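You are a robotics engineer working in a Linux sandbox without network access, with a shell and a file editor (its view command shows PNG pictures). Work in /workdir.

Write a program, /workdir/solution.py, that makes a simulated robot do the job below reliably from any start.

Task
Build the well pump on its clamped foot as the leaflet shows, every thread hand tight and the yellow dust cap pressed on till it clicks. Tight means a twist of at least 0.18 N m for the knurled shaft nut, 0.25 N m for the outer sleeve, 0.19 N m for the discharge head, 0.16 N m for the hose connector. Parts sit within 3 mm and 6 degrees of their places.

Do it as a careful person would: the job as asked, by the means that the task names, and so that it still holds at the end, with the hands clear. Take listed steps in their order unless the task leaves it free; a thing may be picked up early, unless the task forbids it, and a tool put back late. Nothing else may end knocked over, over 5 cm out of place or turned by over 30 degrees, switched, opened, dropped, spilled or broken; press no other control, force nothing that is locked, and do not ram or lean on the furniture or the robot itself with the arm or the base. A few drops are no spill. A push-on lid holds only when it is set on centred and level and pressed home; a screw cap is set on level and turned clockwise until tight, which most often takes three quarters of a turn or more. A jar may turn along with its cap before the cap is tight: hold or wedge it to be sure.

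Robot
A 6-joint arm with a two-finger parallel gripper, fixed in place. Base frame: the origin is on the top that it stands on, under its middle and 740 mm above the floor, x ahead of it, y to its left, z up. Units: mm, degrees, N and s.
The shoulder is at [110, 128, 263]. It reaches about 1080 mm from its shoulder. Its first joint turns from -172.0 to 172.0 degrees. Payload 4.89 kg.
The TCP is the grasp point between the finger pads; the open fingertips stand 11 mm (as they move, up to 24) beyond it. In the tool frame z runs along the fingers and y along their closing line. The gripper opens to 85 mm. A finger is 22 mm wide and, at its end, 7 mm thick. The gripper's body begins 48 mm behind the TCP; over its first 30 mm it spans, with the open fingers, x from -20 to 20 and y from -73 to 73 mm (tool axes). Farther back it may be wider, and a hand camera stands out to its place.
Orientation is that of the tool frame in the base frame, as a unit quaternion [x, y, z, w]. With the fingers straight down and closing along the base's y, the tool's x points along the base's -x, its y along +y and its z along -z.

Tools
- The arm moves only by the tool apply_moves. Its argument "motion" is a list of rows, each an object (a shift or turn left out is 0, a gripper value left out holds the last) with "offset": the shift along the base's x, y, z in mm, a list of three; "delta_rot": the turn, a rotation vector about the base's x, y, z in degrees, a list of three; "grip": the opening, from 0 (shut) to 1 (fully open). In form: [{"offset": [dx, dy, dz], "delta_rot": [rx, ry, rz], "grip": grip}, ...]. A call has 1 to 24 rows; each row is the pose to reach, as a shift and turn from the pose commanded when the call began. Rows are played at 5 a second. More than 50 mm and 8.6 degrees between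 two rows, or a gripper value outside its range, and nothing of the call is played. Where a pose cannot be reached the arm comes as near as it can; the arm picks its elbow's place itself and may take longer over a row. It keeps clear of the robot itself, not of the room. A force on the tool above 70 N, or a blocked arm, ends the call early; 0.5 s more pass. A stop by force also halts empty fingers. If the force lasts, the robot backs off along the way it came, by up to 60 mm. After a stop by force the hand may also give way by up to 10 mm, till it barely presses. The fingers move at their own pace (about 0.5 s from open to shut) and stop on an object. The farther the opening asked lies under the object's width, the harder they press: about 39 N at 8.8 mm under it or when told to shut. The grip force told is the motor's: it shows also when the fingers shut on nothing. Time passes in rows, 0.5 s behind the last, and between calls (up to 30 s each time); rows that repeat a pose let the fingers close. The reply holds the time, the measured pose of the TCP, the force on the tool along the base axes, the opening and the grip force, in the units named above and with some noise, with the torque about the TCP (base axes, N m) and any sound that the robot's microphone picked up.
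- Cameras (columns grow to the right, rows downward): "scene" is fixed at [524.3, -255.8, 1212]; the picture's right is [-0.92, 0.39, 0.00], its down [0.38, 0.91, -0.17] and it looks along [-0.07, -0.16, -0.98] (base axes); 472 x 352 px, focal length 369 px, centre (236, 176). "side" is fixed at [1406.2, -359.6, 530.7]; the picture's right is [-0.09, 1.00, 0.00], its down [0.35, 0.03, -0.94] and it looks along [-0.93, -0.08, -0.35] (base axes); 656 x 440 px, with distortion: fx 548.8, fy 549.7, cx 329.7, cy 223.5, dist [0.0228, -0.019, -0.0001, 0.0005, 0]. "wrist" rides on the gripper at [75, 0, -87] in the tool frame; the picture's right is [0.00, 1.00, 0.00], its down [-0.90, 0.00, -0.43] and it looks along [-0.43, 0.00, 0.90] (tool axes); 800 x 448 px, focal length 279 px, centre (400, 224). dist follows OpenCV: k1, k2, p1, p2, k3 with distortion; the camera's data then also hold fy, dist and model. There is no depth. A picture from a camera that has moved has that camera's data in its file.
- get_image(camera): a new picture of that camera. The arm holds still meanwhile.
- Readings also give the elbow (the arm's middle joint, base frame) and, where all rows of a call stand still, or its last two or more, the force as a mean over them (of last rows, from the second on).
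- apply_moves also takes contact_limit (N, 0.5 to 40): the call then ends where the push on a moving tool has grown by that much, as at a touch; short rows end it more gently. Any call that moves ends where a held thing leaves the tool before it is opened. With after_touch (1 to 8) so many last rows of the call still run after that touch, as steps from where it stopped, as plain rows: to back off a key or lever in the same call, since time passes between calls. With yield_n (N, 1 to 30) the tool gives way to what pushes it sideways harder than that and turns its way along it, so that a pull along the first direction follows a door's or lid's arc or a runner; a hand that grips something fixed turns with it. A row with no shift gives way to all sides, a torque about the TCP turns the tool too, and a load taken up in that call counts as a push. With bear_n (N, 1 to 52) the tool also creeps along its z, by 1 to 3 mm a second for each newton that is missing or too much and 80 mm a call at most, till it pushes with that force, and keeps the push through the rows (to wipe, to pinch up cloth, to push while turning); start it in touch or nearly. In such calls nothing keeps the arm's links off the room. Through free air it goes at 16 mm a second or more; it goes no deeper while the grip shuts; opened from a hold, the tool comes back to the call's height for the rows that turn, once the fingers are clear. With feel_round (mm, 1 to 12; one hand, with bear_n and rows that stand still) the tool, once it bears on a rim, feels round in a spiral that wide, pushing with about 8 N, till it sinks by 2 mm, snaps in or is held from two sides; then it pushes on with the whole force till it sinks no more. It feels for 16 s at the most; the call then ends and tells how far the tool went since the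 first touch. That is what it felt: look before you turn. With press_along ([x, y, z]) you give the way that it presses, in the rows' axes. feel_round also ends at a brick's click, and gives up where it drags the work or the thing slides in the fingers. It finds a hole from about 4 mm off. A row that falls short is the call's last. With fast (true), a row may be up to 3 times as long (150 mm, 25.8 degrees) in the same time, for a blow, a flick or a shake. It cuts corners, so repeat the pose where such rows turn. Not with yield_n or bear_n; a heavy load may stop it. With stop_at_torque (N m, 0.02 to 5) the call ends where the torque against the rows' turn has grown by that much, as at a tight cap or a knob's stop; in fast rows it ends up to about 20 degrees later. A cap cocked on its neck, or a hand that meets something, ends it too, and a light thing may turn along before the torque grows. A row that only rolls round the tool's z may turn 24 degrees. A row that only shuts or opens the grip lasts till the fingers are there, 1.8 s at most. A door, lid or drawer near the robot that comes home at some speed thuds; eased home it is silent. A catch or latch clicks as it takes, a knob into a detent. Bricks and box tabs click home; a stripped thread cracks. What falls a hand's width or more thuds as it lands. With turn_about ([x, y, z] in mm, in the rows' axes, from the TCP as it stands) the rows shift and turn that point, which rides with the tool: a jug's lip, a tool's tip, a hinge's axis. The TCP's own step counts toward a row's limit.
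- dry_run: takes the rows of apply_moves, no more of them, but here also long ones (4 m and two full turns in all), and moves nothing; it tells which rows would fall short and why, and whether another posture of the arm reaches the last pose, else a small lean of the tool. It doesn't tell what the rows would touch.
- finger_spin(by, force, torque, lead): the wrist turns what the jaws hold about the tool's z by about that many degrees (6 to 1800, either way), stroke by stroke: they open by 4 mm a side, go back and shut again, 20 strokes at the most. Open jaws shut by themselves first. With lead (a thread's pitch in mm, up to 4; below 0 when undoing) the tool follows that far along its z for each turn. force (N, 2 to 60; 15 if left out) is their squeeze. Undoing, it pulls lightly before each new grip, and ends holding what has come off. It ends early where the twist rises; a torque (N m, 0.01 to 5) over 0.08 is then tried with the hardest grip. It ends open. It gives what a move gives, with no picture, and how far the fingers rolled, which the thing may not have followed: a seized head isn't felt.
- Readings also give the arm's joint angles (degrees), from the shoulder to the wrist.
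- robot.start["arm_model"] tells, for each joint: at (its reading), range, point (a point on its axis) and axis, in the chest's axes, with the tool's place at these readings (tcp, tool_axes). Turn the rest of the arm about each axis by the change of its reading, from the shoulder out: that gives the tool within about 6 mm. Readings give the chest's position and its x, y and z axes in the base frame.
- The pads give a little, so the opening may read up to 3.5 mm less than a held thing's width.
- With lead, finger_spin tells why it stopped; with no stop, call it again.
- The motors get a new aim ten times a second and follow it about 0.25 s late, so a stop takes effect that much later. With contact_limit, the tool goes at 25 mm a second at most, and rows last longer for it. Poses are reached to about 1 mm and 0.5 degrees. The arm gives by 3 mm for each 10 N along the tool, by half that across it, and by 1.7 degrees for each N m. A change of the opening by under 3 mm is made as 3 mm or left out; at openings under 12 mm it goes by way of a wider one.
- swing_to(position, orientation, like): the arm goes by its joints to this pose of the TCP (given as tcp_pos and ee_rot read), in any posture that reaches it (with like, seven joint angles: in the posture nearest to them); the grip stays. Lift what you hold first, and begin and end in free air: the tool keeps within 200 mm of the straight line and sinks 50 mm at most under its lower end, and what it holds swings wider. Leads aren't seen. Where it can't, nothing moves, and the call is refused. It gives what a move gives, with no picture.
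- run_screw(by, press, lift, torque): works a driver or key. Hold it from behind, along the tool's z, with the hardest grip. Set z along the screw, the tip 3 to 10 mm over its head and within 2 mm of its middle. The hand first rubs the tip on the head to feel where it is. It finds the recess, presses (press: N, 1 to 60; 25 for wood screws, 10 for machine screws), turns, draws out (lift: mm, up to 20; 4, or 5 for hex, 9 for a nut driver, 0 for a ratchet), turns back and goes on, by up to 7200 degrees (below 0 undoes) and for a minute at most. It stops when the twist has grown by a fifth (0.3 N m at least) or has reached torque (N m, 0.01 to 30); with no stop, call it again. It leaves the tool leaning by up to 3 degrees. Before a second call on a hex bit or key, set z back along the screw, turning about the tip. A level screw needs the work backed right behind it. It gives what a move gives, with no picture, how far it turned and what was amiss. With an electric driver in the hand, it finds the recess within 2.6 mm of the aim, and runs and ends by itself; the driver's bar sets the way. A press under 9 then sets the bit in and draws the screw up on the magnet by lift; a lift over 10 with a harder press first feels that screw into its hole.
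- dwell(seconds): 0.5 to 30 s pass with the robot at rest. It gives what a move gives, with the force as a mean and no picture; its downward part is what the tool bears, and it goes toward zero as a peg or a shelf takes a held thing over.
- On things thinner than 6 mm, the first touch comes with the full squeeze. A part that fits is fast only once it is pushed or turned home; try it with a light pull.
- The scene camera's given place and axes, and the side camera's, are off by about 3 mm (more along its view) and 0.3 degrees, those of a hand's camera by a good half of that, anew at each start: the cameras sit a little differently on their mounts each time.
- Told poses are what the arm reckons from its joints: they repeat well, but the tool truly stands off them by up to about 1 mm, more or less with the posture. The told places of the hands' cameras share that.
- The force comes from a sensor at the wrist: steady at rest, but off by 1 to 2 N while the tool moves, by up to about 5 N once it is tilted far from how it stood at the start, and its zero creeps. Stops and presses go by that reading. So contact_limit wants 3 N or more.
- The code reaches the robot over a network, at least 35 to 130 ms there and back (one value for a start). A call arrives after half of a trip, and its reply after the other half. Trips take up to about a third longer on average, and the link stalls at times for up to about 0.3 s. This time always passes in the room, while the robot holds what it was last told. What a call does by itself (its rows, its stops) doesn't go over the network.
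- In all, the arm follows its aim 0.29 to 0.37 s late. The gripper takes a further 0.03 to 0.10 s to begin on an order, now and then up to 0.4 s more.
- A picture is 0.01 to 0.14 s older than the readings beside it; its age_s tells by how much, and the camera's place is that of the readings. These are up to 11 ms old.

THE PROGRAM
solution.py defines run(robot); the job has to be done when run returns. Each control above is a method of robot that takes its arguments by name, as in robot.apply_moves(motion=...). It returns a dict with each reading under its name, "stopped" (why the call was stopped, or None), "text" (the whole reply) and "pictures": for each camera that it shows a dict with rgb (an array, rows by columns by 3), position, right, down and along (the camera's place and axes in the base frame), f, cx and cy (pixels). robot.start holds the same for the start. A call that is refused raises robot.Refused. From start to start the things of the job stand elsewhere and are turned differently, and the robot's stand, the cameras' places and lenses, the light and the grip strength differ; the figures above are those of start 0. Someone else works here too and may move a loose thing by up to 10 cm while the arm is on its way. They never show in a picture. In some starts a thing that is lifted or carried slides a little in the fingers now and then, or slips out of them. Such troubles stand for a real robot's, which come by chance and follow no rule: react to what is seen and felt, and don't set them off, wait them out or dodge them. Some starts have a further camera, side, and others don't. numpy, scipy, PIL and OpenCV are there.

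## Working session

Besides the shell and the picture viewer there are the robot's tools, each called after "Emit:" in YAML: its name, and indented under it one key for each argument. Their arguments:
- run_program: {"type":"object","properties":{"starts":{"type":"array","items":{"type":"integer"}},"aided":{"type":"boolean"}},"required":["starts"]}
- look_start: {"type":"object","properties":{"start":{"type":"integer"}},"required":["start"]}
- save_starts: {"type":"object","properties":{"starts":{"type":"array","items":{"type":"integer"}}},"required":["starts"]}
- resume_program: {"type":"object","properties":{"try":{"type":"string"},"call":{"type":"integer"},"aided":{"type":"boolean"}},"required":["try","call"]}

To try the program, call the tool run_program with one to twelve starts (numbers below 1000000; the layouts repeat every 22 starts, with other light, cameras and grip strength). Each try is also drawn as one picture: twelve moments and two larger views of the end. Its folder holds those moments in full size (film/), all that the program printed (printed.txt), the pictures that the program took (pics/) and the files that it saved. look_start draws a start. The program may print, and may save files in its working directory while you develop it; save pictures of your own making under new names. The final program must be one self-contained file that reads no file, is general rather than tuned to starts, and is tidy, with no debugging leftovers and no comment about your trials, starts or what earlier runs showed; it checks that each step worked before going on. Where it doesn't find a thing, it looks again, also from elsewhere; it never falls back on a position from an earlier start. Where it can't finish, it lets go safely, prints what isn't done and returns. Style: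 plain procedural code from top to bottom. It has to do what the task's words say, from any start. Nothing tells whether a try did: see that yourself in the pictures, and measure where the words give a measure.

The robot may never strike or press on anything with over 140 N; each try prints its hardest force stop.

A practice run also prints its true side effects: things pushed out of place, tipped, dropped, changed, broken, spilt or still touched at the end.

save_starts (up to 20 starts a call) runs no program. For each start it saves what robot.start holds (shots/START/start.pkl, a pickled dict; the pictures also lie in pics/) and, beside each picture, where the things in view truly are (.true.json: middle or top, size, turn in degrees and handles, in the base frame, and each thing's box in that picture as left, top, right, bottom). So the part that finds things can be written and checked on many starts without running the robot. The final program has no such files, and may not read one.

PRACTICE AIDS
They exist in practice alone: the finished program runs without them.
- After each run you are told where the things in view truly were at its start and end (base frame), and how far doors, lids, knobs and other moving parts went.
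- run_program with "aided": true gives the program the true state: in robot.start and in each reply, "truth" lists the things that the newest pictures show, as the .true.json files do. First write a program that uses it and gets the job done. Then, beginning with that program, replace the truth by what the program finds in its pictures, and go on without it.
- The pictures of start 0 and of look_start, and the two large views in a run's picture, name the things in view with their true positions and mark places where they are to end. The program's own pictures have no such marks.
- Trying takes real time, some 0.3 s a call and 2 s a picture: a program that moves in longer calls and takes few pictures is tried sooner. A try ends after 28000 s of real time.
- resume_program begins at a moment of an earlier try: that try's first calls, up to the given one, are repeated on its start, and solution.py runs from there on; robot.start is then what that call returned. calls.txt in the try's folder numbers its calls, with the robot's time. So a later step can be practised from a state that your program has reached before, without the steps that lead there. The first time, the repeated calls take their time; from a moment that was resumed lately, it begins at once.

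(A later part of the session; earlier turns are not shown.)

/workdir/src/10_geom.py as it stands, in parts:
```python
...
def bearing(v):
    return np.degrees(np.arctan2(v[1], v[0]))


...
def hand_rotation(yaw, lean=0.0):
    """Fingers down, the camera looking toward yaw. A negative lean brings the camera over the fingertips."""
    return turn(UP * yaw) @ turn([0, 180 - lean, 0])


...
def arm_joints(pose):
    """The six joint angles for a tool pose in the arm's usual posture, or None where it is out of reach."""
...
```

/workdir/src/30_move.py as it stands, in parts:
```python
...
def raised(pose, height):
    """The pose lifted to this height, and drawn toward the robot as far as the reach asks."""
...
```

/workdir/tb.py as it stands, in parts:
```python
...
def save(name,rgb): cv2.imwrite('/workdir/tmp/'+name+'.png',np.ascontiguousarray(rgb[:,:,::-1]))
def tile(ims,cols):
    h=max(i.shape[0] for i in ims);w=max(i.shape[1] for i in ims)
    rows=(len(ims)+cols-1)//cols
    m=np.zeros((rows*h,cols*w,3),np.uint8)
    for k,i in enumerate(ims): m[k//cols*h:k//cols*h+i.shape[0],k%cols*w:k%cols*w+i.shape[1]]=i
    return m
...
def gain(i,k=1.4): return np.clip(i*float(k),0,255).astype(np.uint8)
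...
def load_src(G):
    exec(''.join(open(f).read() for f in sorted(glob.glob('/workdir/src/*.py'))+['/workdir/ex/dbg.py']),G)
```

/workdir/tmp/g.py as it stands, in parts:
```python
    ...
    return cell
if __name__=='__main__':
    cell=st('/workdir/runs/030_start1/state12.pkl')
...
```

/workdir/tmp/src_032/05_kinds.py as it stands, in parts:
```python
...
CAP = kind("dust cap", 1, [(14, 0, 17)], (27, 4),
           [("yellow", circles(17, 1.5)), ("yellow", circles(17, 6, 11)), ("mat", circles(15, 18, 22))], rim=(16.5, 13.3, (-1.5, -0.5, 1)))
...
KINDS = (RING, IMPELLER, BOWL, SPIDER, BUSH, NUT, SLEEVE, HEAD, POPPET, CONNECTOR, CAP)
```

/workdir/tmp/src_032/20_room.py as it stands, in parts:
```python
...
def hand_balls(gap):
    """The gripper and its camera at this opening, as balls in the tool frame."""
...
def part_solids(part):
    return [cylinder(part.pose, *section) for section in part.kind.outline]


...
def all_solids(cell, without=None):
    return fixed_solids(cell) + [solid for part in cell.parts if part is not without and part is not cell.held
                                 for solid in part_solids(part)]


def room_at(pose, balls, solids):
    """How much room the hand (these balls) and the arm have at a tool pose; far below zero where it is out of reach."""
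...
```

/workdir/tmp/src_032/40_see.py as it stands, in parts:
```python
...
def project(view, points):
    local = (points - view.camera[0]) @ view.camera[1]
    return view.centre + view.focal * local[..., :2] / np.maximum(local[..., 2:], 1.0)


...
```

```bash
cd /workdir && cat src/60_fit.py ex/dbg.py ex/flip.py ex/drop.py; cat tb.py; cat pr
```

```text
# ---------------------------------------------------------------- fitting the parts

def pump_top(cell):
    return max(stretch[2] for stretch in cell.pump)


def on_axis(cell, height, axes):
    return cell.foot[0] + UP * height, axes


def bring_over(cell, step, spins):
    """Hold the part over the pump, on its axis. False if it didn't get there."""
    part, hover = cell.held, pump_top(cell) + 16
    part.aim = max([cell.foot[1] @ turn(UP * spin) for spin in spins],
                   key=lambda axes: room_for(cell, [on_axis(cell, height, axes) for height in (step.seat, hover)]))
    goal = tool_for(part, on_axis(cell, hover, part.aim))
    arrived = travel(cell, goal) and glide(cell, goal) and holding(cell)
    true_in_hand(cell, part, snap(cell), 'over')  #DBG
    return arrived


def lower_to(cell, height, limit, slack=2.0):
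    """Lower the held part to about this height, feeling round for the way in where it catches."""
    for catch in range(4):
        before = held_pose(cell)[0][2]
        feel_toward(cell, shifted(cell.aim, UP * (height - 4 - compose(cell.aim, cell.held.in_hand)[0][2])), limit)
        if holding(cell) and held_pose(cell)[0][2] > height + slack:
            play(cell, [cell.aim] * 2, bear_n=8, feel_round=2.5, press_along=[0, 0, -1])
            brief(cell, 'felt round')  #DBG
        if not holding(cell) or held_pose(cell)[0][2] < height + slack or before - held_pose(cell)[0][2] < 1:
            break
    return holding(cell) and held_pose(cell)[0][2] < height + slack


def rise(cell):
    """Go straight up till the fingertips, and what they hold, are above the pump."""
    for _ in range(3):
        balls = moved_balls(carried_balls(cell.gap, cell.held), cell.aim)
        if glide(cell, shifted(cell.aim, UP * max(0, pump_top(cell) + 18 - np.min(balls[:, 2] - balls[:, 3]))), step=25):
            return


def leave_on_pump(cell, step):
    part = cell.held
    cell.parts = [other for other in cell.parts if other is not part]
    release(cell)
    cell.pump = cell.pump + [(radius, low + step.seat, high + step.seat) for radius, low, high in step.kind.outline]
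    return part


def reach_for(cell, part, height):
    """Bring the open fingers round a part that is on the pump with its lower end at this height."""
    goal = tool_for(part, on_axis(cell, height, part.aim))
    if np.linalg.norm(goal[0] - cell.aim[0]) > 12 or abs(cell.gap - part.open_gap) > 12:
        rise(cell)
        glide(cell, shifted(goal, UP * (cell.aim[0][2] - goal[0][2])), part.open_gap)
        feel_toward(cell, goal, 8)
    else:
        glide(cell, goal, part.open_gap)


def take_back(cell, part):
    """Grip the part between the fingers, which didn't sit right, to lift it off the pump again."""
    set_gap(cell, max(0, part.width - 12))
    cell.held = part
    if not holding(cell):
        raise Unfinished(f"the {part.kind.name} doesn't sit right and can't be taken off")
    cell.pump = cell.pump[:-len(part.kind.outline)]
    cell.parts.append(part)


def feel_top(cell, step, lean=0):
    """How far above its due height the fingertips, on either side of the pump's axis, meet the part fitted last."""
    axes = hand_rotation(bearing(cell.aim[1][:, 1]) - 90, lean)
    tips = axes @ [-11 if lean else 0, 0, fingertip(step.feeler)]
    cell.due = cell.foot[0] + UP * (step.seat + step.kind.height) - tips, axes
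    rise(cell)
    glide(cell, shifted(cell.due, UP * (pump_top(cell) + 18 - step.seat - step.kind.height)), step.feeler, step=20)
    feel_toward(cell, shifted(cell.due, -UP * 5), 4)
    log('  top', proud(cell))  #DBG
    return proud(cell)


def proud(cell):
    return cell.tool[0][2] - cell.due[0][2]


def press(cell, most):
    """Push straight down, step by step, up to this force or till something clicks in."""
    clicks = cell.clicks
    for _ in range(70):
        if cell.force[2] > most or cell.clicks > clicks:
            break
        play(cell, [shifted(cell.aim, -UP * np.clip((most - cell.force[2]) / 15, 0.8, 2.5))])
    log('  pressed', proud(cell), cell.force, cell.clicks)  #DBG


def slide_on(cell, step):
    """Fit a part that goes to its seat freely."""
    if not (bring_over(cell, step, range(0, 360, 15)) and lower_to(cell, step.seat, step.push)):
        return False
    leave_on_pump(cell, step)
    return True


def press_on(cell, step):
    """Fit a part that is tight on the shaft: pushed down as far as the grip holds, then pressed home with the fingertips."""
    if not (bring_over(cell, step, range(0, 360, 60 if step.kind is IMPELLER else 15))
            and lower_to(cell, step.entered, step.push, slack=6)):
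        return False
    feel_toward(cell, shifted(cell.aim, UP * (step.seat - 3 - held_pose(cell)[0][2])), 25)
    brief(cell, 'pushed')  #DBG
    cell.foot = shifted(cell.foot, np.clip(held_pose(cell)[0] - cell.foot[0], -1.5, 1.5) * [0.35, 0.35, 0])
    part = leave_on_pump(cell, step)
    feel_top(cell, step, -30)
    press(cell, 35)
    if proud(cell) > 0.6:
        press(cell, 55)
    height = step.seat + proud(cell)
    if height < step.seat + 1.5:
        return True
    reach_for(cell, part, height)
    take_back(cell, part)
    return False


def twist_reading(cell, count):
    """The mean clockwise twist that the hand gives, as the wrist reads it."""
    readings = []
    for _ in range(count):
        readings.append(cell.reply["ft_torque"][2])
        note(cell, cell.robot.dwell(seconds=0.5))
    return np.mean(readings)


def tighten(cell, width, twist):
    """Grip hard and turn clockwise, degree by degree, up to this twist or till the fingers slip. Gives the twist reached."""
    open_gap, zero = cell.gap, twist_reading(cell, 8)
    set_gap(cell, max(0, width - 14))
    readings = []
    while len(readings) < 40 and sum(readings[-3:]) < 3 * twist and max(readings, default=0) < twist + 0.2:
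        play(cell, [(cell.aim[0], turn(-UP * (0.6 if len(readings) < 3 else 1.3)) @ cell.aim[1])])
        readings.append(cell.reply["ft_torque"][2] - zero)
    reached = np.mean(readings[-15:]) if len(readings) == 40 else max(np.mean(readings[-3:]), readings[-1] - 0.15)
    log('  twist', np.array(readings), reached, zero, cell.gap)  #DBG
    set_gap(cell, open_gap)
    return reached


def spin(cell, by, **options):
    """Turn what the fingers are round, stroke by stroke. Gives how many turns they rolled."""
    note(cell, cell.robot.finger_spin(by=by, **options))
    cell.aim = cell.tool
    brief(cell, 'spin')  #DBG
    return abs(cell.reply.get("fingers rolled", by)) / 360


def run_down(cell, step, part, height):
    """Spin a threaded part down from this height till it resists."""
    left = (height - step.seat) / step.pitch
    while left > -1.5:
        reach_for(cell, part, step.seat + max(0, left) * step.pitch)
        left -= max(0.2, spin(cell, 360 if left < 2 else 720, lead=step.pitch, torque=step.spin, force=15))
        if cell.reply["stopped"]:
            break
    reach_for(cell, part, step.seat + max(0, left) * step.pitch)


def screw_on(cell, step):
    """Set a threaded part on, run it down and make it hand tight. One that jams is undone and taken off."""
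    if not (bring_over(cell, step, range(0, 360, 15)) and lower_to(cell, step.entered, step.push, slack=4.5)):
        return False
    part, height = leave_on_pump(cell, step), step.entered
    for _ in range(3):
        run_down(cell, step, part, height)
        on_flats = step.kind is CONNECTOR and go_to_flats(cell, step)
        tight = tighten(cell, 32 if on_flats else part.width, step.twist) >= step.least + 0.015
        height = step.seat + feel_top(cell, step)
        if tight and height < step.seat + 2.2:
            return True
        if tight:
            break
    reach_for(cell, part, height)
    spin(cell, -min(1800, 360 * (max(0, step.entered - height) / step.pitch + 1)), lead=-step.pitch, force=40)
    take_back(cell, part)
    return False


def go_to_flats(cell, step):
    """Bring the open fingers beside two flats of the connector's hexagon. False if they stay at its barb."""
    barb, gap, yaw = cell.aim, cell.gap, bearing(cell.aim[1][:, 1]) - 90
    rise(cell)
    view = look_from(cell, cell.foot[0] + UP * (pump_top(cell) + 160), (yaw, yaw - 30, yaw + 30), (-25, -10))
    grip = barb
    if view is not None:
        corner, plain = corner_bearing(view, cell.foot[0] + UP * (step.seat + 20), 17.3, (1, 0, -1))
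        log('  flats', corner, plain); tru(cell, CONNECTOR.name)  #DBG
        grip, gap = (cell.foot[0] + UP * (step.seat + 11 + fingertip(32)), hand_rotation(yaw + wrap(corner - yaw, 60))), 52
    if travel(cell, shifted(grip, UP * 50), gap):
        feel_toward(cell, grip, 8)
    return view is not None


def snap_on(cell, step):
    """Set the cap on the connector and press it till it clicks."""
    clicks = cell.clicks
    if not (bring_over(cell, step, range(0, 360, 15)) and lower_to(cell, step.seat + 1.5, step.push)):
        return False
    part = leave_on_pump(cell, step)
    feel_top(cell, step)
    press(cell, 25 if cell.clicks > clicks else 56)
    height = step.seat + proud(cell)
    if cell.clicks > clicks and height < step.seat + 2:
        return True
    reach_for(cell, part, height)
    take_back(cell, part)
    return False


def step_for(kind, seat, fit, leans, push=6, **more):
    """seat: the height of the fitted part's lower end; push: the force that counts as touching down."""
    return SimpleNamespace(kind=kind, seat=seat, fit=fit, leans=leans, push=push, **more)


ASLANT, STRAIGHT = (-25, -35, -45), (0,)
STEPS = [step_for(RING, 22, slide_on, ASLANT),
         *[step for stage in range(4) for step in (step_for(IMPELLER, 57 + 17 * stage, press_on, ASLANT, 12, entered=128, feeler=20),
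                                                   step_for(BOWL, 54 + 17 * stage, slide_on, ASLANT))],
         step_for(SPIDER, 122, slide_on, ASLANT),
         step_for(BUSH, 124.5, press_on, ASLANT, 10, entered=129, feeler=13),
         step_for(NUT, 142, screw_on, STRAIGHT, entered=150.5, pitch=1.25, spin=0.2, twist=0.27, least=0.18, feeler=12),
         step_for(SLEEVE, 44, screw_on, STRAIGHT, entered=50, pitch=1.5, spin=0.35, twist=0.4, least=0.25, feeler=50),
         step_for(HEAD, 158.7, screw_on, STRAIGHT, 8, entered=163, pitch=1.5, spin=0.25, twist=0.3, least=0.19, feeler=28),
         step_for(POPPET, 173.5, slide_on, STRAIGHT, 12),
         step_for(CONNECTOR, 186, screw_on, STRAIGHT, entered=191, pitch=1.5, spin=0.15, twist=0.29, least=0.16, feeler=12),
         step_for(CAP, 214.5, snap_on, STRAIGHT, feeler=0)]


# ---------------------------------------------------------------- the job

def clear_hand(cell):
    """After a step that didn't work: lift the hand and set down whatever it holds."""
    if cell.held is not None and not holding(cell):
        log('LOST', cell.held.kind.name)  #DBG
        cell.parts = [part for part in cell.parts if part is not cell.held]
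        release(cell)
    if np.linalg.norm((cell.tool[0] - cell.foot[0])[:2]) < 60:
        rise(cell)
    if cell.held is not None and put_back(cell):
        return True
    if cell.held is not None and holding(cell):
        raise Unfinished(f"there is no place to set the {cell.held.kind.name} down")
    cell.held = None
    set_gap(cell, 85)
    return False


def carry_out(cell, step):
    cell.surveyed = False
    for _ in range(10):
        cell.doubt = False
        if fetch(cell, step) and step.fit(cell, step):
            rise(cell)
            return
        log('RETRY')  #DBG
        if not clear_hand(cell):
            take_stock(cell)
            cell.surveyed = True
    raise Unfinished(f"the {step.kind.name} couldn't be fitted")


def run(robot):
    cell = open_cell(robot)
    try:
        if not cell.parts:  #DBG
         take_stock(cell)
        while cell.steps:
            carry_out(cell, cell.steps[0])
            cell.steps.pop(0)
            save_state(cell)  #DBG
        print("The pump is built.")
    except Unfinished as reason:
        print(f"Stopped: {reason}. Not done:", ", ".join(step.kind.name for step in cell.steps))
    glide(cell, raised(cell.aim, 400))
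np.set_printoptions(precision=2,suppress=True,linewidth=200)
VERB=[0]
def log(*a): print(*[round(float(x),2) if isinstance(x,(float,np.floating)) else x for x in a])
def short(s): 
    import re
    return re.sub(r'stopped in row \d+: |; the commanded pose.*','',s or '').replace('the force on the tool changed by as much as was asked','TOUCH')
def brief(cell,tag=''):
    r=cell.reply
    ex=[l for l in r['text'].split('\n') if l.split(':')[0] not in ('t','tcp_pos','ee_rot','contact_force','ft_torque','finger_gap','finger_force','joint angles','elbow','chest position','chest axes',"joints allow a turn about the tool's z of") and not l.startswith('stopped in')]
    h=getattr(cell,'held',None)
    b='' if h is None or cell.foot is None else 'part %s'%(compose(cell.tool,h.in_hand)[0]-cell.foot[0]).round(1)
    print('  ',tag,'t',r['t'],b or r['tcp_pos'],'F',r['contact_force'],'g',r['finger_gap'],r['finger_force'],short(r['stopped']),[e for e in ex if not e.startswith(('mean f','stops so','strokes','stopped: '))] or '')
def log_move(cell,options):
    if VERB[0] or cell.reply['stopped'] or 'out of reach' in cell.reply['text'] or 'sound' in cell.reply['text'] or 'heard' in cell.reply['text']: brief(cell,str(options) if options else '')
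def versus(cell):
    T=cell.robot.start.get('truth',[])
    out=[]
    for p in cell.parts:
        C=[np.array(t['centre'][:2]) for t in T if t['name']==p.kind.name]
        d=min([np.linalg.norm(c-middle_of(p)[:2]) for c in C],default=-1)
        out.append('%s %.2f/%.0f'%(p.kind.name.split()[-1][:3],p.score,d))
    log(len(out),*out)
def tru(cell,name):
    for t in getattr(cell,'truth',[]):
        if t['name']==name and np.linalg.norm((t['centre']-cell.foot[0])[:2])<30: log('   truth',t['centre'],t['foot_top_z'],t['yaw'],t['tilt'])
def true_in_hand(cell,part,view,tag):
    import pickle
    T=[t for t in getattr(cell,'truth',[]) if t['name']==part.kind.name]
    pickle.dump(dict(tag=tag,name=part.kind.name,tool=cell.tool,told=view.told,camera=view.camera,pose=part.pose,in_hand=getattr(part,'in_hand',None),truth=T,t=cell.reply['t'],gap=cell.gap),open('inhand.pkl','ab'))
    if T:
        t=min(T,key=lambda t:np.linalg.norm(t['centre']-cell.tool[0]))
        log('   true',(t['centre']-cell.tool[0])@cell.tool[1],'tilt',t['tilt'],'yaw',t['yaw'],'off axis',(t['centre']-cell.foot[0])[:2] if np.linalg.norm((t['centre']-cell.foot[0])[:2])<20 else '')
def save_state(cell):
    import pickle
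    d={k:v for k,v in vars(cell).items() if k not in('robot','steps','reply')}
    d['left']=len(cell.steps)
    pickle.dump(d,open('state%02d.pkl'%(17-len(cell.steps)),'wb'))
    log('== DONE',17-len(cell.steps),'t',cell.reply['t'])
def load_state(robot,path):
    import pickle
    d=pickle.load(open(path,'rb')); cell=SimpleNamespace(**d,robot=robot,steps=STEPS[17-d['left']:])
    for p in cell.parts: p.kind=[k for k in KINDS if k.name==p.kind.name][0]
    cell.clicks=0; note(cell,robot.start)
    return cell

def from_truth(cell,part,near):
    T=[t for t in cell.truth if t['name']==part.kind.name]
    return min(T,key=lambda t:np.linalg.norm(t['centre']-near)) if T else None
def record(cell,part,tag):
    import pickle
    m=middle_of(part)
    top=look_from(cell,m*[1,1,0]+UP*255,range(0,360,15),(-25,-10))
    t=from_truth(cell,part,m)
    if t: m=np.array(t['centre'])
    V=views_round(cell,m)
    pickle.dump(dict(tag=tag,name=part.kind.name,truth=t,middle=m,top=top,views=V,pose=part.pose,others=[(o.kind.name,o.pose) for o in cell.parts if o is not part],foot=cell.foot,scenery=cell.scenery,pump=cell.pump),open('looks.pkl','ab'))
    print('REC',tag,part.kind.name,t and (t['centre'],t['tilt'],t['yaw']),len(V))
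    return t
def run(robot):
    cell = open_cell(robot)
    take_stock(cell)
    done=[]
    todo=[SPIDER,CAP,BUSH,HEAD,NUT,IMPELLER,BOWL,RING,POPPET]; again=1
    while todo:
        kind=todo.pop(0)
        part=min([p for p in cell.parts if p.kind is kind],key=lambda p:abs(np.linalg.norm(p.pose[0])-600))
        if not inspect(cell,part,[]):
            take_stock(cell); continue
        record(cell,part,'up')
        # pretend that it is upside down
        part.pose=(part.pose[0]+UP*kind.height,turn([0,180,0]))
        sg=kind.side_grip; ol=kind.outline
        kind.side_grip=(sg[0],kind.height-sg[1],sg[2]); kind.outline=[(r,kind.height-h,kind.height-l) for r,l,h in ol[::-1]]
        for k in range(2):
            ok=stand_up(cell,part); print('stand_up',ok,round(tilt_of(part)),part.pose[0])
            if not ok or tilt_of(part)<150: break
        kind.side_grip=sg; kind.outline=ol
        if not ok:
            if cell.held is not None: clear_hand(cell)
            if again: again=0; todo.append(kind); take_stock(cell)
            continue
        t=record(cell,part,'flipped')
        c=np.array(t['centre']) if t else middle_of(part)
        part.pose=standing_at(*c[:2])
    glide(cell, raised(cell.aim, 400))
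    print(' '*3000)

def run(robot):
    import random
    cell = open_cell(robot)
    take_stock(cell)
    rng=np.random.default_rng(int(abs(cell.foot[0][0])*10))
    order=[p for p in cell.parts if not is_lying(p)]
    order.sort(key=lambda p:np.linalg.norm(p.pose[0]-cell.foot[0]))
    for part in order:
        step=[s for s in STEPS if s.kind is part.kind][0]
        g=grasp_options(cell,part,step.leans,ALL_YAWS)
        if not g or not inspect(cell,part,[g[0].yaw]): continue
        g=grasp_options(cell,part,step.leans,[g[0].yaw])
        if not g: continue
        if not pick_up(cell,part,g[0]):
            cell.held=None; set_gap(cell,85); continue
        hover=pump_top(cell)+16
        aim = max([cell.foot[1] @ turn(UP * spin) for spin in range(0,360,30)],key=lambda axes: room_for(cell, [on_axis(cell, hover, axes)]))
        goal=tool_for(part,on_axis(cell,hover,aim))
        route=find_route(cell.aim,goal,carried_balls(cell.gap,part),all_solids(cell,part))
        if route is None:
            put_back(cell); continue
        route=route[:22]
        k=int(rng.integers(1,max(2,len(route)-1)))
        rows=[{"offset": (place - cell.aim[0]).tolist(), "delta_rot": turn_between(cell.aim[1], axes).tolist(),"grip":float(max(0,part.width-12)/85 if i<k else min(1,(part.width+10)/85))} for i,(place, axes) in enumerate(route[:k+2])]
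        note(cell,robot.apply_moves(motion=rows)); cell.aim=cell.tool; cell.held=None
        at=compose(route[k],part.in_hand)[0]
        robot.dwell(seconds=2)
        T=robot.get_image(camera='scene').get('truth',[])
        play(cell,[raised(cell.aim,z) for z in np.linspace(cell.aim[0][2],330,8)],85)
        T=T+robot.get_image(camera='wrist').get('truth',[])
        others=[middle_of(o) for o in cell.parts if o is not part and o.kind is part.kind]
        C=[t for t in T if t['name']==part.kind.name and all(np.linalg.norm((t['centre']-o)[:2])>15 for o in others)]
        print('DROP',part.kind.name,k,len(route),'from',at.round(0),'->',[(t['centre'],t['tilt']) for t in C[:1]],'foot dist',[round(float(np.linalg.norm((t['centre']-cell.foot[0])[:2]))) for t in C[:1]])
        if C:
            part.pose=standing_at(*C[0]['centre'][:2])
            if abs(C[0]['tilt'])>10 or C[0]['centre'][2]>part.kind.height/2+3:
                v=look_from(cell,np.array(C[0]['centre'])*[1,1,0]+UP*255,range(0,360,15),(-25,-10))
                print('   pic', cell.reply['t'])
        else: cell.parts=[o for o in cell.parts if o is not part]
    survey_views(cell,(-330,0,330),(140,350))
    glide(cell, raised(cell.aim, 400))
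import json,pickle,numpy as np,cv2,glob,os
from scipy.spatial.transform import Rotation as Rot
def loadpic(path):
    p=json.load(open(path[:-4]+'.json'))
    for k in ('position','right','down','along'): p[k]=np.array(p[k],float)
    p['rgb']=cv2.imread(path)[:,:,::-1].copy()
    return p
def start(i): return pickle.load(open(f'/workdir/shots/{i}/start.pkl','rb'))
def truth(i):
    th={}
    for c in ('scene','side','wrist'):
        try: t=json.load(open(f'/workdir/shots/{i}/pics/000_{c}.true.json'))['things']
        except Exception as e: continue
        for x in t: th[(x['name'],tuple(x['centre']))]=x
    return list(th.values())
def ray(p,u,v):
    x=(u-p['cx'])/p['f']; y=(v-p['cy'])/p.get('fy',p['f'])
    d=p['right']*x+p['down']*y+p['along']
    return d/np.linalg.norm(d)
def onz(p,u,v,z):
    d=ray(p,u,v); return p['position']+d*(z-p['position'][2])/d[2]
def proj(p,X):
    d=np.asarray(X,float)-p['position']; z=d@p['along']
    return np.stack([p['cx']+p['f']*(d@p['right'])/z,p['cy']+p.get('fy',p['f'])*(d@p['down'])/z],-1)
def tri(obs):
    A=np.zeros((3,3));b=np.zeros(3)
    for p,u,v in obs:
        d=ray(p,u,v);M=np.eye(3)-np.outer(d,d);A+=M;b+=M@p['position']
    return np.linalg.solve(A,b)
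def save(name,rgb): cv2.imwrite('/workdir/tmp/'+name+'.png',np.ascontiguousarray(rgb[:,:,::-1]))
def tile(ims,cols):
    h=max(i.shape[0] for i in ims);w=max(i.shape[1] for i in ims)
    rows=(len(ims)+cols-1)//cols
    m=np.zeros((rows*h,cols*w,3),np.uint8)
    for k,i in enumerate(ims): m[k//cols*h:k//cols*h+i.shape[0],k%cols*w:k%cols*w+i.shape[1]]=i
    return m
def ortho(p,c,z,half,res=0.2):
    n=int(round(half/res)); g=np.arange(-n,n+1)*res
    X,Y=np.meshgrid(c[0]+g,c[1]-g)
    uv=proj(p,np.stack([X,Y,np.full_like(X,z)],-1)).astype(np.float32)
    return cv2.remap(p['rgb'],uv[...,0],uv[...,1],cv2.INTER_CUBIC)
def gain(i,k=1.4): return np.clip(i*float(k),0,255).astype(np.uint8)
def up(i,k): return cv2.resize(i,None,fx=k,fy=k,interpolation=cv2.INTER_CUBIC)
def pics(run,cam='wrist'):
    d=sorted(glob.glob(f'/workdir/runs/{run:03d}_*'))[0]
    return [loadpic(f) for f in sorted(glob.glob(d+f'/pics/*{cam}.png'))]
from scipy.optimize import least_squares
from scipy import ndimage as ndi
def corrected(p,k):
    M=np.stack([p['right'],p['down'],p['along']],1)
    q=dict(p); q['position']=p['position']+M@k[:3]
    M2=M@Rot.from_rotvec(np.radians(k[3:6])).as_matrix()
    q['right'],q['down'],q['along']=M2.T
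    return q
def onzs(p,uv,z):
    uv=np.asarray(uv,float)
    d=p['right']*((uv[...,:1]-p['cx'])/p['f'])+p['down']*((uv[...,1:]-p['cy'])/p.get('fy',p['f']))+p['along']
    return p['position']+d*((z-p['position'][2])/d[...,2:])
def redges(p,c,z,r,w,sign,n=72,minstep=15):
    a=np.arange(n)*2*np.pi/n; s=np.arange(-w,w+.01,.1)
    X=np.stack([c[0]+np.outer(np.cos(a),r+s),c[1]+np.outer(np.sin(a),r+s),np.full((n,len(s)),z)],-1)
    uv=proj(p,X).astype(np.float32)
    I=cv2.remap(p['rgb'].astype(np.float32),uv[...,0],uv[...,1],cv2.INTER_LINEAR)
    g=ndi.gaussian_filter1d(I,3,axis=1,order=1)*10
    g=np.linalg.norm(g,axis=2) if sign==0 else sign*g.mean(2)
    k=g[:,1:-1].argmax(1)+1; i=np.arange(n)
    ok=(g[i,k]>minstep)&(k>1)&(k<len(s)-2)
    return uv[i,k][ok]
def circfit(P,c0,r=None,fs=.15):
    f=lambda x:np.linalg.norm(P[:,:2]-x[:2],axis=1)-(x[2] if r is None else r)
    x0=list(c0[:2])+([np.median(np.linalg.norm(P[:,:2]-c0[:2],axis=1))] if r is None else [])
    o=least_squares(f,x0,loss='cauchy',f_scale=fs)
    return o.x,f(o.x)
def drawcirc(img,p,c,z,r,k,off,col=(255,0,255),n=90):
    a=np.arange(n)*2*np.pi/n
    uv=proj(p,np.stack([c[0]+r*np.cos(a),c[1]+r*np.sin(a),np.full(n,z)],-1))
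    uv=(uv-off+.5)*k-.5
    for q in uv: cv2.circle(img,(int(round(q[0])),int(round(q[1]))),1,col,-1)
def front(p,c,z0,z1,half,res=0.1,grid=5):
    d=np.array(c[:2])-p['position'][:2]; d/=np.linalg.norm(d); t=np.array([d[1],-d[0]])
    g=np.arange(-half,half+1e-6,res); z=np.arange(z1,z0-1e-6,-res)
    G,Z=np.meshgrid(g,z)
    uv=proj(p,np.stack([c[0]+G*t[0],c[1]+G*t[1],Z],-1)).astype(np.float32)
    im=gain(cv2.remap(p['rgb'],uv[...,0],uv[...,1],cv2.INTER_CUBIC))
    for zz in np.arange(np.ceil(z0/grid)*grid,z1+.1,grid):
        y=int(round((z1-zz)/res)); im[y:y+1,::6]=(255,0,255); cv2.putText(im,'%d'%zz,(2,y-2),0,.45,(255,255,0))
    for xx in np.arange(-(half//grid)*grid,half+.1,grid):
        x=int(round((xx+half)/res)); im[::6,x:x+1]=(255,0,255)
    return im
def top(p,c,z,half,res=0.1,grid=5):
    im=gain(ortho(p,c,z,half,res))
    for xx in np.arange(-(half//grid)*grid,half+.1,grid):
        x=int(round((xx+half)/res)); im[::6,x:x+1]=(255,0,255); im[x:x+1,::6]=(255,0,255)
    return im
def rpics(name,cam='wrist'):
    return [loadpic(f) for f in sorted(glob.glob(f'/workdir/runs/{name}/pics/*{cam}.png'))]
SURVEYS={0:'021_start0',1:'021_start1',35:'021_start35',36:'024_start36',**{i:'024_start%d'%i for i in range(2,13)}}
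def load_src(G):
    exec(''.join(open(f).read() for f in sorted(glob.glob('/workdir/src/*.py'))+['/workdir/ex/dbg.py']),G)
#!/bin/bash
# print a run's log, shortened: pr 029_start1 [width]
cat runs/$1/printed.txt | sed -e "s/{'bear_n': 8, 'feel_round'.*//; s/it sank and bears again, or is held from two sides/SANK/; s/the tool went since the first touch/went/; s/{'contact_limit': \([0-9]*\)}/L\1/; s/the twist at the wrist rose to the torque asked for/TWIST/" | grep -v '^ *$' | cut -c1-${2:-150}
```

```bash
cd /workdir && ls runs | tail -20 && cat > tmp/lk.py <<'E'
from tb import *
load_src(globals())
def looks(d):
    out=[]
    f=open(d+'/looks.pkl','rb')
    while True:
        try: out.append(pickle.load(f))
        except EOFError: break
    return out
def crop(v,m,half=45,size=150):
    c=project(v,np.array(m,float)); d=np.linalg.norm(v.camera[0]-m); h=half*v.focal[0]/d
    g=np.linspace(-h,h,size); X,Y=np.meshgrid(c[0]+g,c[1]+g)
    return gain(cv2.remap(v.rgb,X.astype(np.float32),Y.astype(np.float32),cv2.INTER_CUBIC),1.15)
if __name__=='__main__':
    for d in sorted(glob.glob('runs/035*')):
        if not os.path.exists(d+'/looks.pkl'): continue
        L=looks(d); ims=[]
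        for l in L:
            print(d,l['tag'],l['name'],l['truth'] and (l['truth']['centre'],l['truth']['tilt']),len(l['views']))
            V=([l['top']] if l['top'] is not None else [])+l['views']
            row=[crop(v,l['middle'],40,130) for v in V]
            row+= [np.zeros_like(row[0])]*(4-len(row)) if row else [np.zeros((130,130,3),np.uint8)]*4
            cv2.putText(row[0],l['tag'][:2]+' '+l['name'].split()[-1],(2,12),0,.45,(255,255,0))
            ims+=row
        save('lk'+d.split('start')[1],tile(ims,8))
E
python3 tmp/lk.py
```

```text
032_start14
032_start15
032_start16
032_start17
032_start8
032_start9
033_start12
033_start19
033_start20
033_start21
033_start3
033_start5
034_start19
034_start2
034_start20
034_start21
035_start19
035_start2
035_start20
035_start21
runs/035_start19 up bearing spider ([550.0, -454.0, 6.0], 0) 3
runs/035_start19 flipped bearing spider ([473.0, -361.0, 6.0], 180) 3
runs/035_start19 up dust cap None 3
runs/035_start19 flipped dust cap None 3
runs/035_start19 up shaft bush ([546.0, -176.0, 9.0], 0) 3
runs/035_start19 flipped shaft bush ([600.0, -169.0, 12.0], 90) 3
runs/035_start19 up discharge head ([209.0, -245.0, 18.0], 0) 2
runs/035_start19 flipped discharge head ([553.0, -196.0, 18.0], 0) 3
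runs/035_start19 up knurled shaft nut ([586.0, -236.0, 5.0], 0) 3
runs/035_start19 flipped knurled shaft nut None 3
runs/035_start19 up stage impeller None 3
runs/035_start19 flipped stage impeller None 3
runs/035_start19 up diffuser bowl None 3
runs/035_start19 flipped diffuser bowl None 3
runs/035_start19 up strainer ring None 3
runs/035_start19 flipped strainer ring None 3
runs/035_start19 up valve poppet None 3
runs/035_start19 flipped valve poppet None 3
runs/035_start2 up bearing spider ([663.0, -616.0, 6.0], 0) 3
runs/035_start2 up dust cap None 3
runs/035_start2 flipped dust cap None 3
runs/035_start2 up shaft bush ([669.0, -407.0, 9.0], 0) 3
runs/035_start2 flipped shaft bush ([388.0, -469.0, 12.0], 90) 3
runs/035_start2 up discharge head ([100.0, -259.0, 18.0], 0) 2
runs/035_start2 flipped discharge head ([430.0, -300.0, 26.0], 110) 3
runs/035_start2 up knurled shaft nut ([356.0, -262.0, 5.0], 0) 3
runs/035_start2 flipped knurled shaft nut ([359.0, -435.0, 5.0], 180) 3
runs/035_start2 up stage impeller ([575.0, -334.0, 5.0], 0) 3
runs/035_start2 flipped stage impeller None 3
runs/035_start2 up diffuser bowl None 3
runs/035_start2 flipped diffuser bowl None 3
runs/035_start2 up strainer ring None 3
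runs/035_start2 flipped strainer ring None 3
runs/035_start2 up valve poppet None 3
runs/035_start2 flipped valve poppet None 3
runs/035_start2 up bearing spider None 3
runs/035_start2 flipped bearing spider None 3
runs/035_start20 up bearing spider ([153.0, -573.0, 6.0], 0) 3
runs/035_start20 flipped bearing spider ([433.0, 70.0, 6.0], 180) 3
runs/035_start20 up dust cap None 3
runs/035_start20 flipped dust cap None 3
runs/035_start20 up shaft bush ([273.0, -756.0, 9.0], 0) 3
runs/035_start20 flipped shaft bush ([463.0, -99.0, 12.0], 90) 3
runs/035_start20 up discharge head ([73.0, -333.0, 17.0], 0) 2
runs/035_start20 flipped discharge head ([306.0, -503.0, 26.0], 110) 3
runs/035_start20 up knurled shaft nut ([360.0, -84.0, 5.0], 0) 3
runs/035_start20 up stage impeller ([418.0, -469.0, 5.0], 0) 3
runs/035_start20 flipped stage impeller ([455.0, -472.0, 5.0], 180) 3
runs/035_start20 up diffuser bowl ([410.0, -368.0, 10.0], 0) 3
runs/035_start20 flipped diffuser bowl None 3
runs/035_start20 up strainer ring None 3
runs/035_start20 flipped strainer ring None 3
runs/035_start20 up valve poppet None 3
runs/035_start20 flipped valve poppet None 3
runs/035_start20 up knurled shaft nut None 3
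runs/035_start20 flipped knurled shaft nut None 3
runs/035_start21 up bearing spider ([596.0, -284.0, 6.0], 0) 3
runs/035_start21 flipped bearing spider ([245.0, -345.0, 6.0], 0) 2
runs/035_start21 up dust cap None 3
runs/035_start21 flipped dust cap None 0
```

View /workdir/tmp/lk19.png

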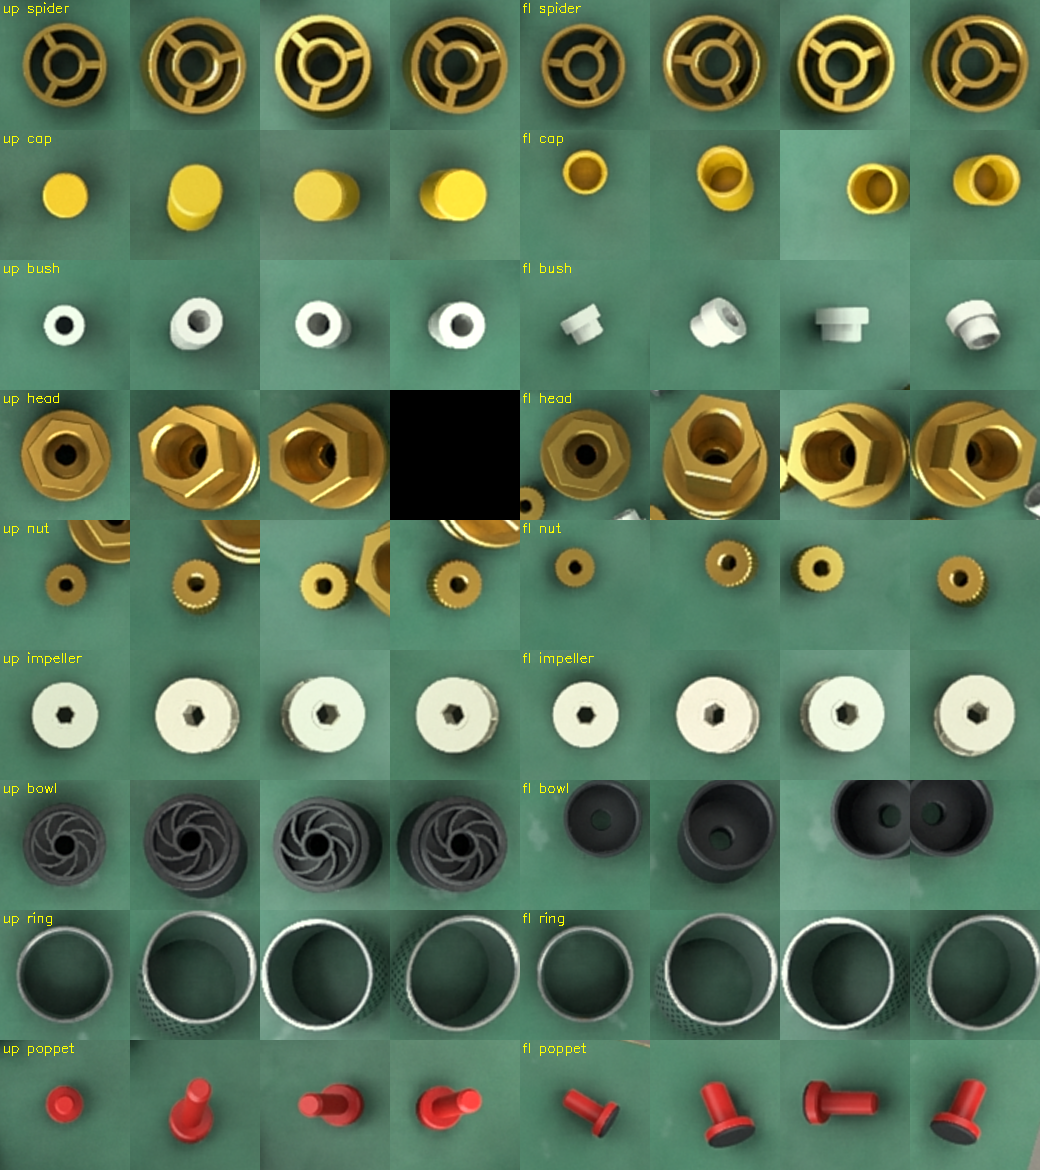

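View /workdir/tmp/lk20.png

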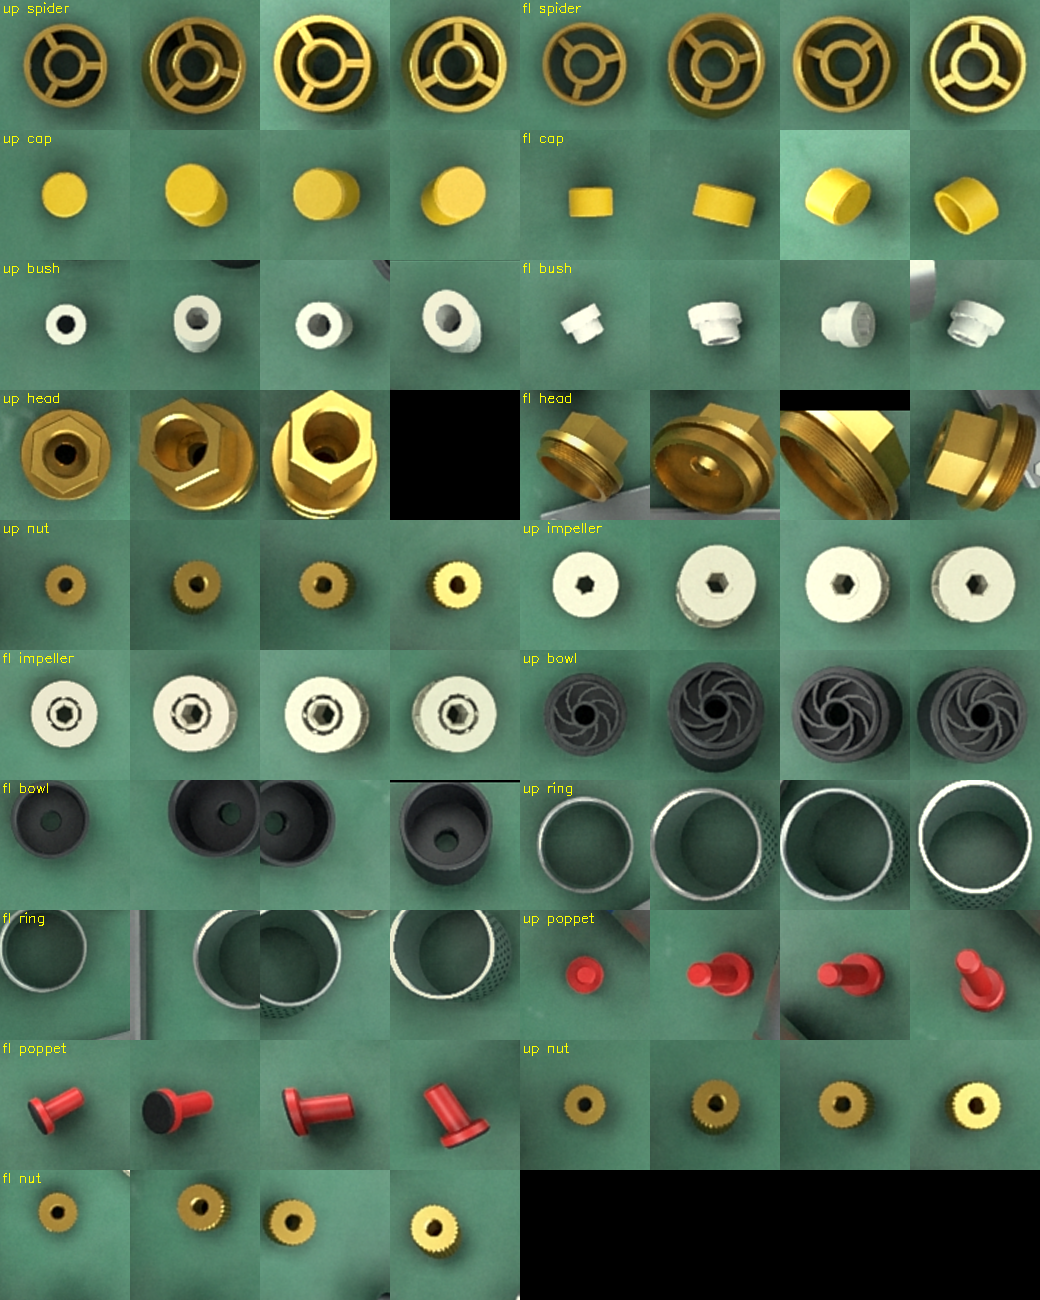

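```bash
cd /workdir && grep -v "no route" runs/035_start21/printed.txt | tail -25 | cut -c1-200; tail -5 runs/035_start21/calls.txt | cut -c1-400; ls runs/035_start21 runs/035_start21/pics | head -30; ls runs/035_start21/pics | tail -3
```

```text
PUT [ 364.81 -379.29    0.  ] 9.0 tilt 64.92
   {'contact_limit': 5} t 198.1 part [-153.1 -282.1   13.5] F [1.6, 1.0, 2.3] g 26.9 31.5 TOUCH 
stand_up True 65 [ 357.38 -381.29   12.49]
REC flipped dust cap None 0
not there shaft bush True 0.95
Traceback (most recent call last):
  File "solution.py", line 1489, in run
    take_stock(cell); continue
    ~~~~~~~~~~^^^^^^
  File "solution.py", line 817, in take_stock
    cell.parts, cell.mat = find_parts(cell, views), mat_places(cell, views)
                           ~~~~~~~~~~^^^^^^^^^^^^^
  File "solution.py", line 665, in find_parts
    sightings(views, kind.marks, places, 2 * wanted.count(kind.name) + 3, yaws.get(kind.name, (0,)))]
    ~~~~~~~~~^^^^^^^^^^^^^^^^^^^^^^^^^^^^^^^^^^^^^^^^^^^^^^^^^^^^^^^^^^^^^^^^^^^^^^^^^^^^^^^^^^^^^^^
  File "solution.py", line 605, in sightings
    spots = spots[likeness(views, marks[:1], spots) > 0.3]
                  ~~~~~~~~^^^^^^^^^^^^^^^^^^^^^^^^^
  File "solution.py", line 598, in likeness
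    scores *= [sample(view, tints(view)[colour], there).mean(axis=1) for view in views]
ValueError: operands could not be broadcast together with shapes (0,34924) (0,) (0,34924) 
103 192.2 s apply_moves
104 195.8 s apply_moves
105 198.1 s apply_moves
106 199.4 s apply_moves
107 201.0 s apply_moves
runs/035_start21:
calls.txt
film
film.png
looks.pkl
pics
printed.txt
solution.py

runs/035_start21/pics:
000_scene.json
000_scene.png
000_side.json
000_side.png
000_wrist.json
000_wrist.png
007_wrist.json
007_wrist.png
010_wrist.json
010_wrist.png
014_wrist.json
014_wrist.png
017_wrist.json
017_wrist.png
022_wrist.json
022_wrist.png
026_wrist.json
026_wrist.png
031_wrist.json
031_wrist.png
118_wrist.png
121_wrist.json
121_wrist.png
```

```bash
cd /workdir && cat > tmp/trap.py <<'E'
import sys; sys.path.insert(0,'tmp')
from lk import *
L=looks('runs/035_start21'); l=L[-1]
kinds={k.name:k for k in KINDS}
cell=SimpleNamespace(foot=l['foot'],scenery=l['scenery'],pump=l['pump'],held=None,parts=[SimpleNamespace(kind=kinds[n],pose=p) for n,p in l['others']])
cap=SimpleNamespace(kind=CAP,pose=l['pose'])
print(l['pose'], l['foot'][0])
import re
print([x for x in open('runs/035_start21/printed.txt') if 'no route' in x][:3])
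ax=l['pose'][1][:,2]; print(ax,bearing(ax))
for lean in (60,55,50,45):
  for yaw in (bearing(ax),bearing(ax)+180):
    pose=(np.array([310,-394,56.]),hand_rotation(yaw,lean))
    j=arm_joints(pose)
    if j is None: continue
    print(lean,yaw,j,room_at(pose,hand_balls(85),all_solids(cell)+part_solids(cap)),room_at(pose,hand_balls(41),all_solids(cell)+part_solids(cap)),[room_at(raised(pose,h),hand_balls(85),all_solids(cell)) for h in (70,90,110,150,200,300)])
E
python3 tmp/trap.py
```

```text
(array([ 357.38, -381.29,   12.49]), array([[ 0.33,  0.36,  0.87],
       [-0.93,  0.27,  0.24],
       [-0.15, -0.89,  0.42]])) [510.36 -99.66   0.  ]
['no route [ 310.07 -394.26   55.97] [ 372.25 -348.08  145.37]\n', 'no route [ 310.07 -394.26   55.97] [ 386.86 -355.98  145.37]\n', 'no route [ 310.07 -394.26   55.97] [ 392.14 -362.47  145.37]\n']
[0.87 0.24 0.42] 15.069059834467163
60 15.069059834467163 [-101.22   34.38  129.12  126.01   39.06 -134.66] -10.288703024364523 -10.288703024364523 [np.float64(-10.288703024364523), np.float64(-10.288703024364693), np.float64(-10.288703024364864), np.float64(-10.288703024364864), np.float64(-10.28870302436475), np.float64(-10.288703024364693)]
60 195.06905983446717 [-50.59  41.68 110.08 116.24 142.1  132.13] 13.258081543992965 13.258081543992965 [np.float64(18.934826102347643), np.float64(27.35957712802505), np.float64(30.38489484614776), np.float64(30.384894846147944), np.float64(30.3848948461479), np.float64(30.384894846147787)]
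55 15.069059834467163 [ -99.86   32.55  130.45  131.96   42.03 -129.02] -6.7809270732176685 -6.7809270732176685 [np.float64(-6.780927073217441), np.float64(-6.780927073217555), np.float64(-6.780927073217555), np.float64(-6.7809270732176685), np.float64(-6.780927073217555), np.float64(-6.780927073217555)]
55 195.06905983446717 [-51.68  39.68 112.34 122.61 138.82 126.83] 22.17834071001974 22.17834071001974 [np.float64(27.603456225537485), np.float64(35.514316689955635), np.float64(35.51431668995569), np.float64(35.51431668995582), np.float64(35.51431668995586), np.float64(35.51431668995565)]
50 15.069059834467163 [ -98.29   30.87  131.48  137.05   45.31 -123.9 ] -2.806610569930001 -2.806610569930001 [np.float64(-2.8066105699302284), np.float64(-2.806610569929717), np.float64(-2.806610569929944), np.float64(-2.806610569929944), np.float64(-2.8066105699298305), np.float64(-1.1502402836440098)]
50 195.06905983446717 [-52.95  37.76 114.43 128.14 135.26 122.13] 31.557721257498685 31.557721257498685 [np.float64(36.698083502502925), np.float64(38.31054214306906), np.float64(38.31054214306906), np.float64(38.31054214306906), np.float64(38.31054214306906), np.float64(38.31054214306906)]
45 15.069059834467163 [ -96.52   29.33  132.23  141.36   48.89 -119.23] 1.6039995371502016 1.6039995371502016 [np.float64(1.6039995371501448), np.float64(1.6039995371501448), np.float64(1.6039995371503153), np.float64(1.6039995371501448), np.float64(1.603999537150088), np.float64(6.696907916027314)]
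45 195.06905983446717 [-54.38  35.91 116.37 132.94 131.46 117.93] 36.551573048575584 36.551573048575584 [np.float64(37.50865277062579), np.float64(37.50865277062579), np.float64(37.50865277062579), np.float64(37.50865277062579), np.float64(37.50865277062579), np.float64(37.50865277062579)]
```

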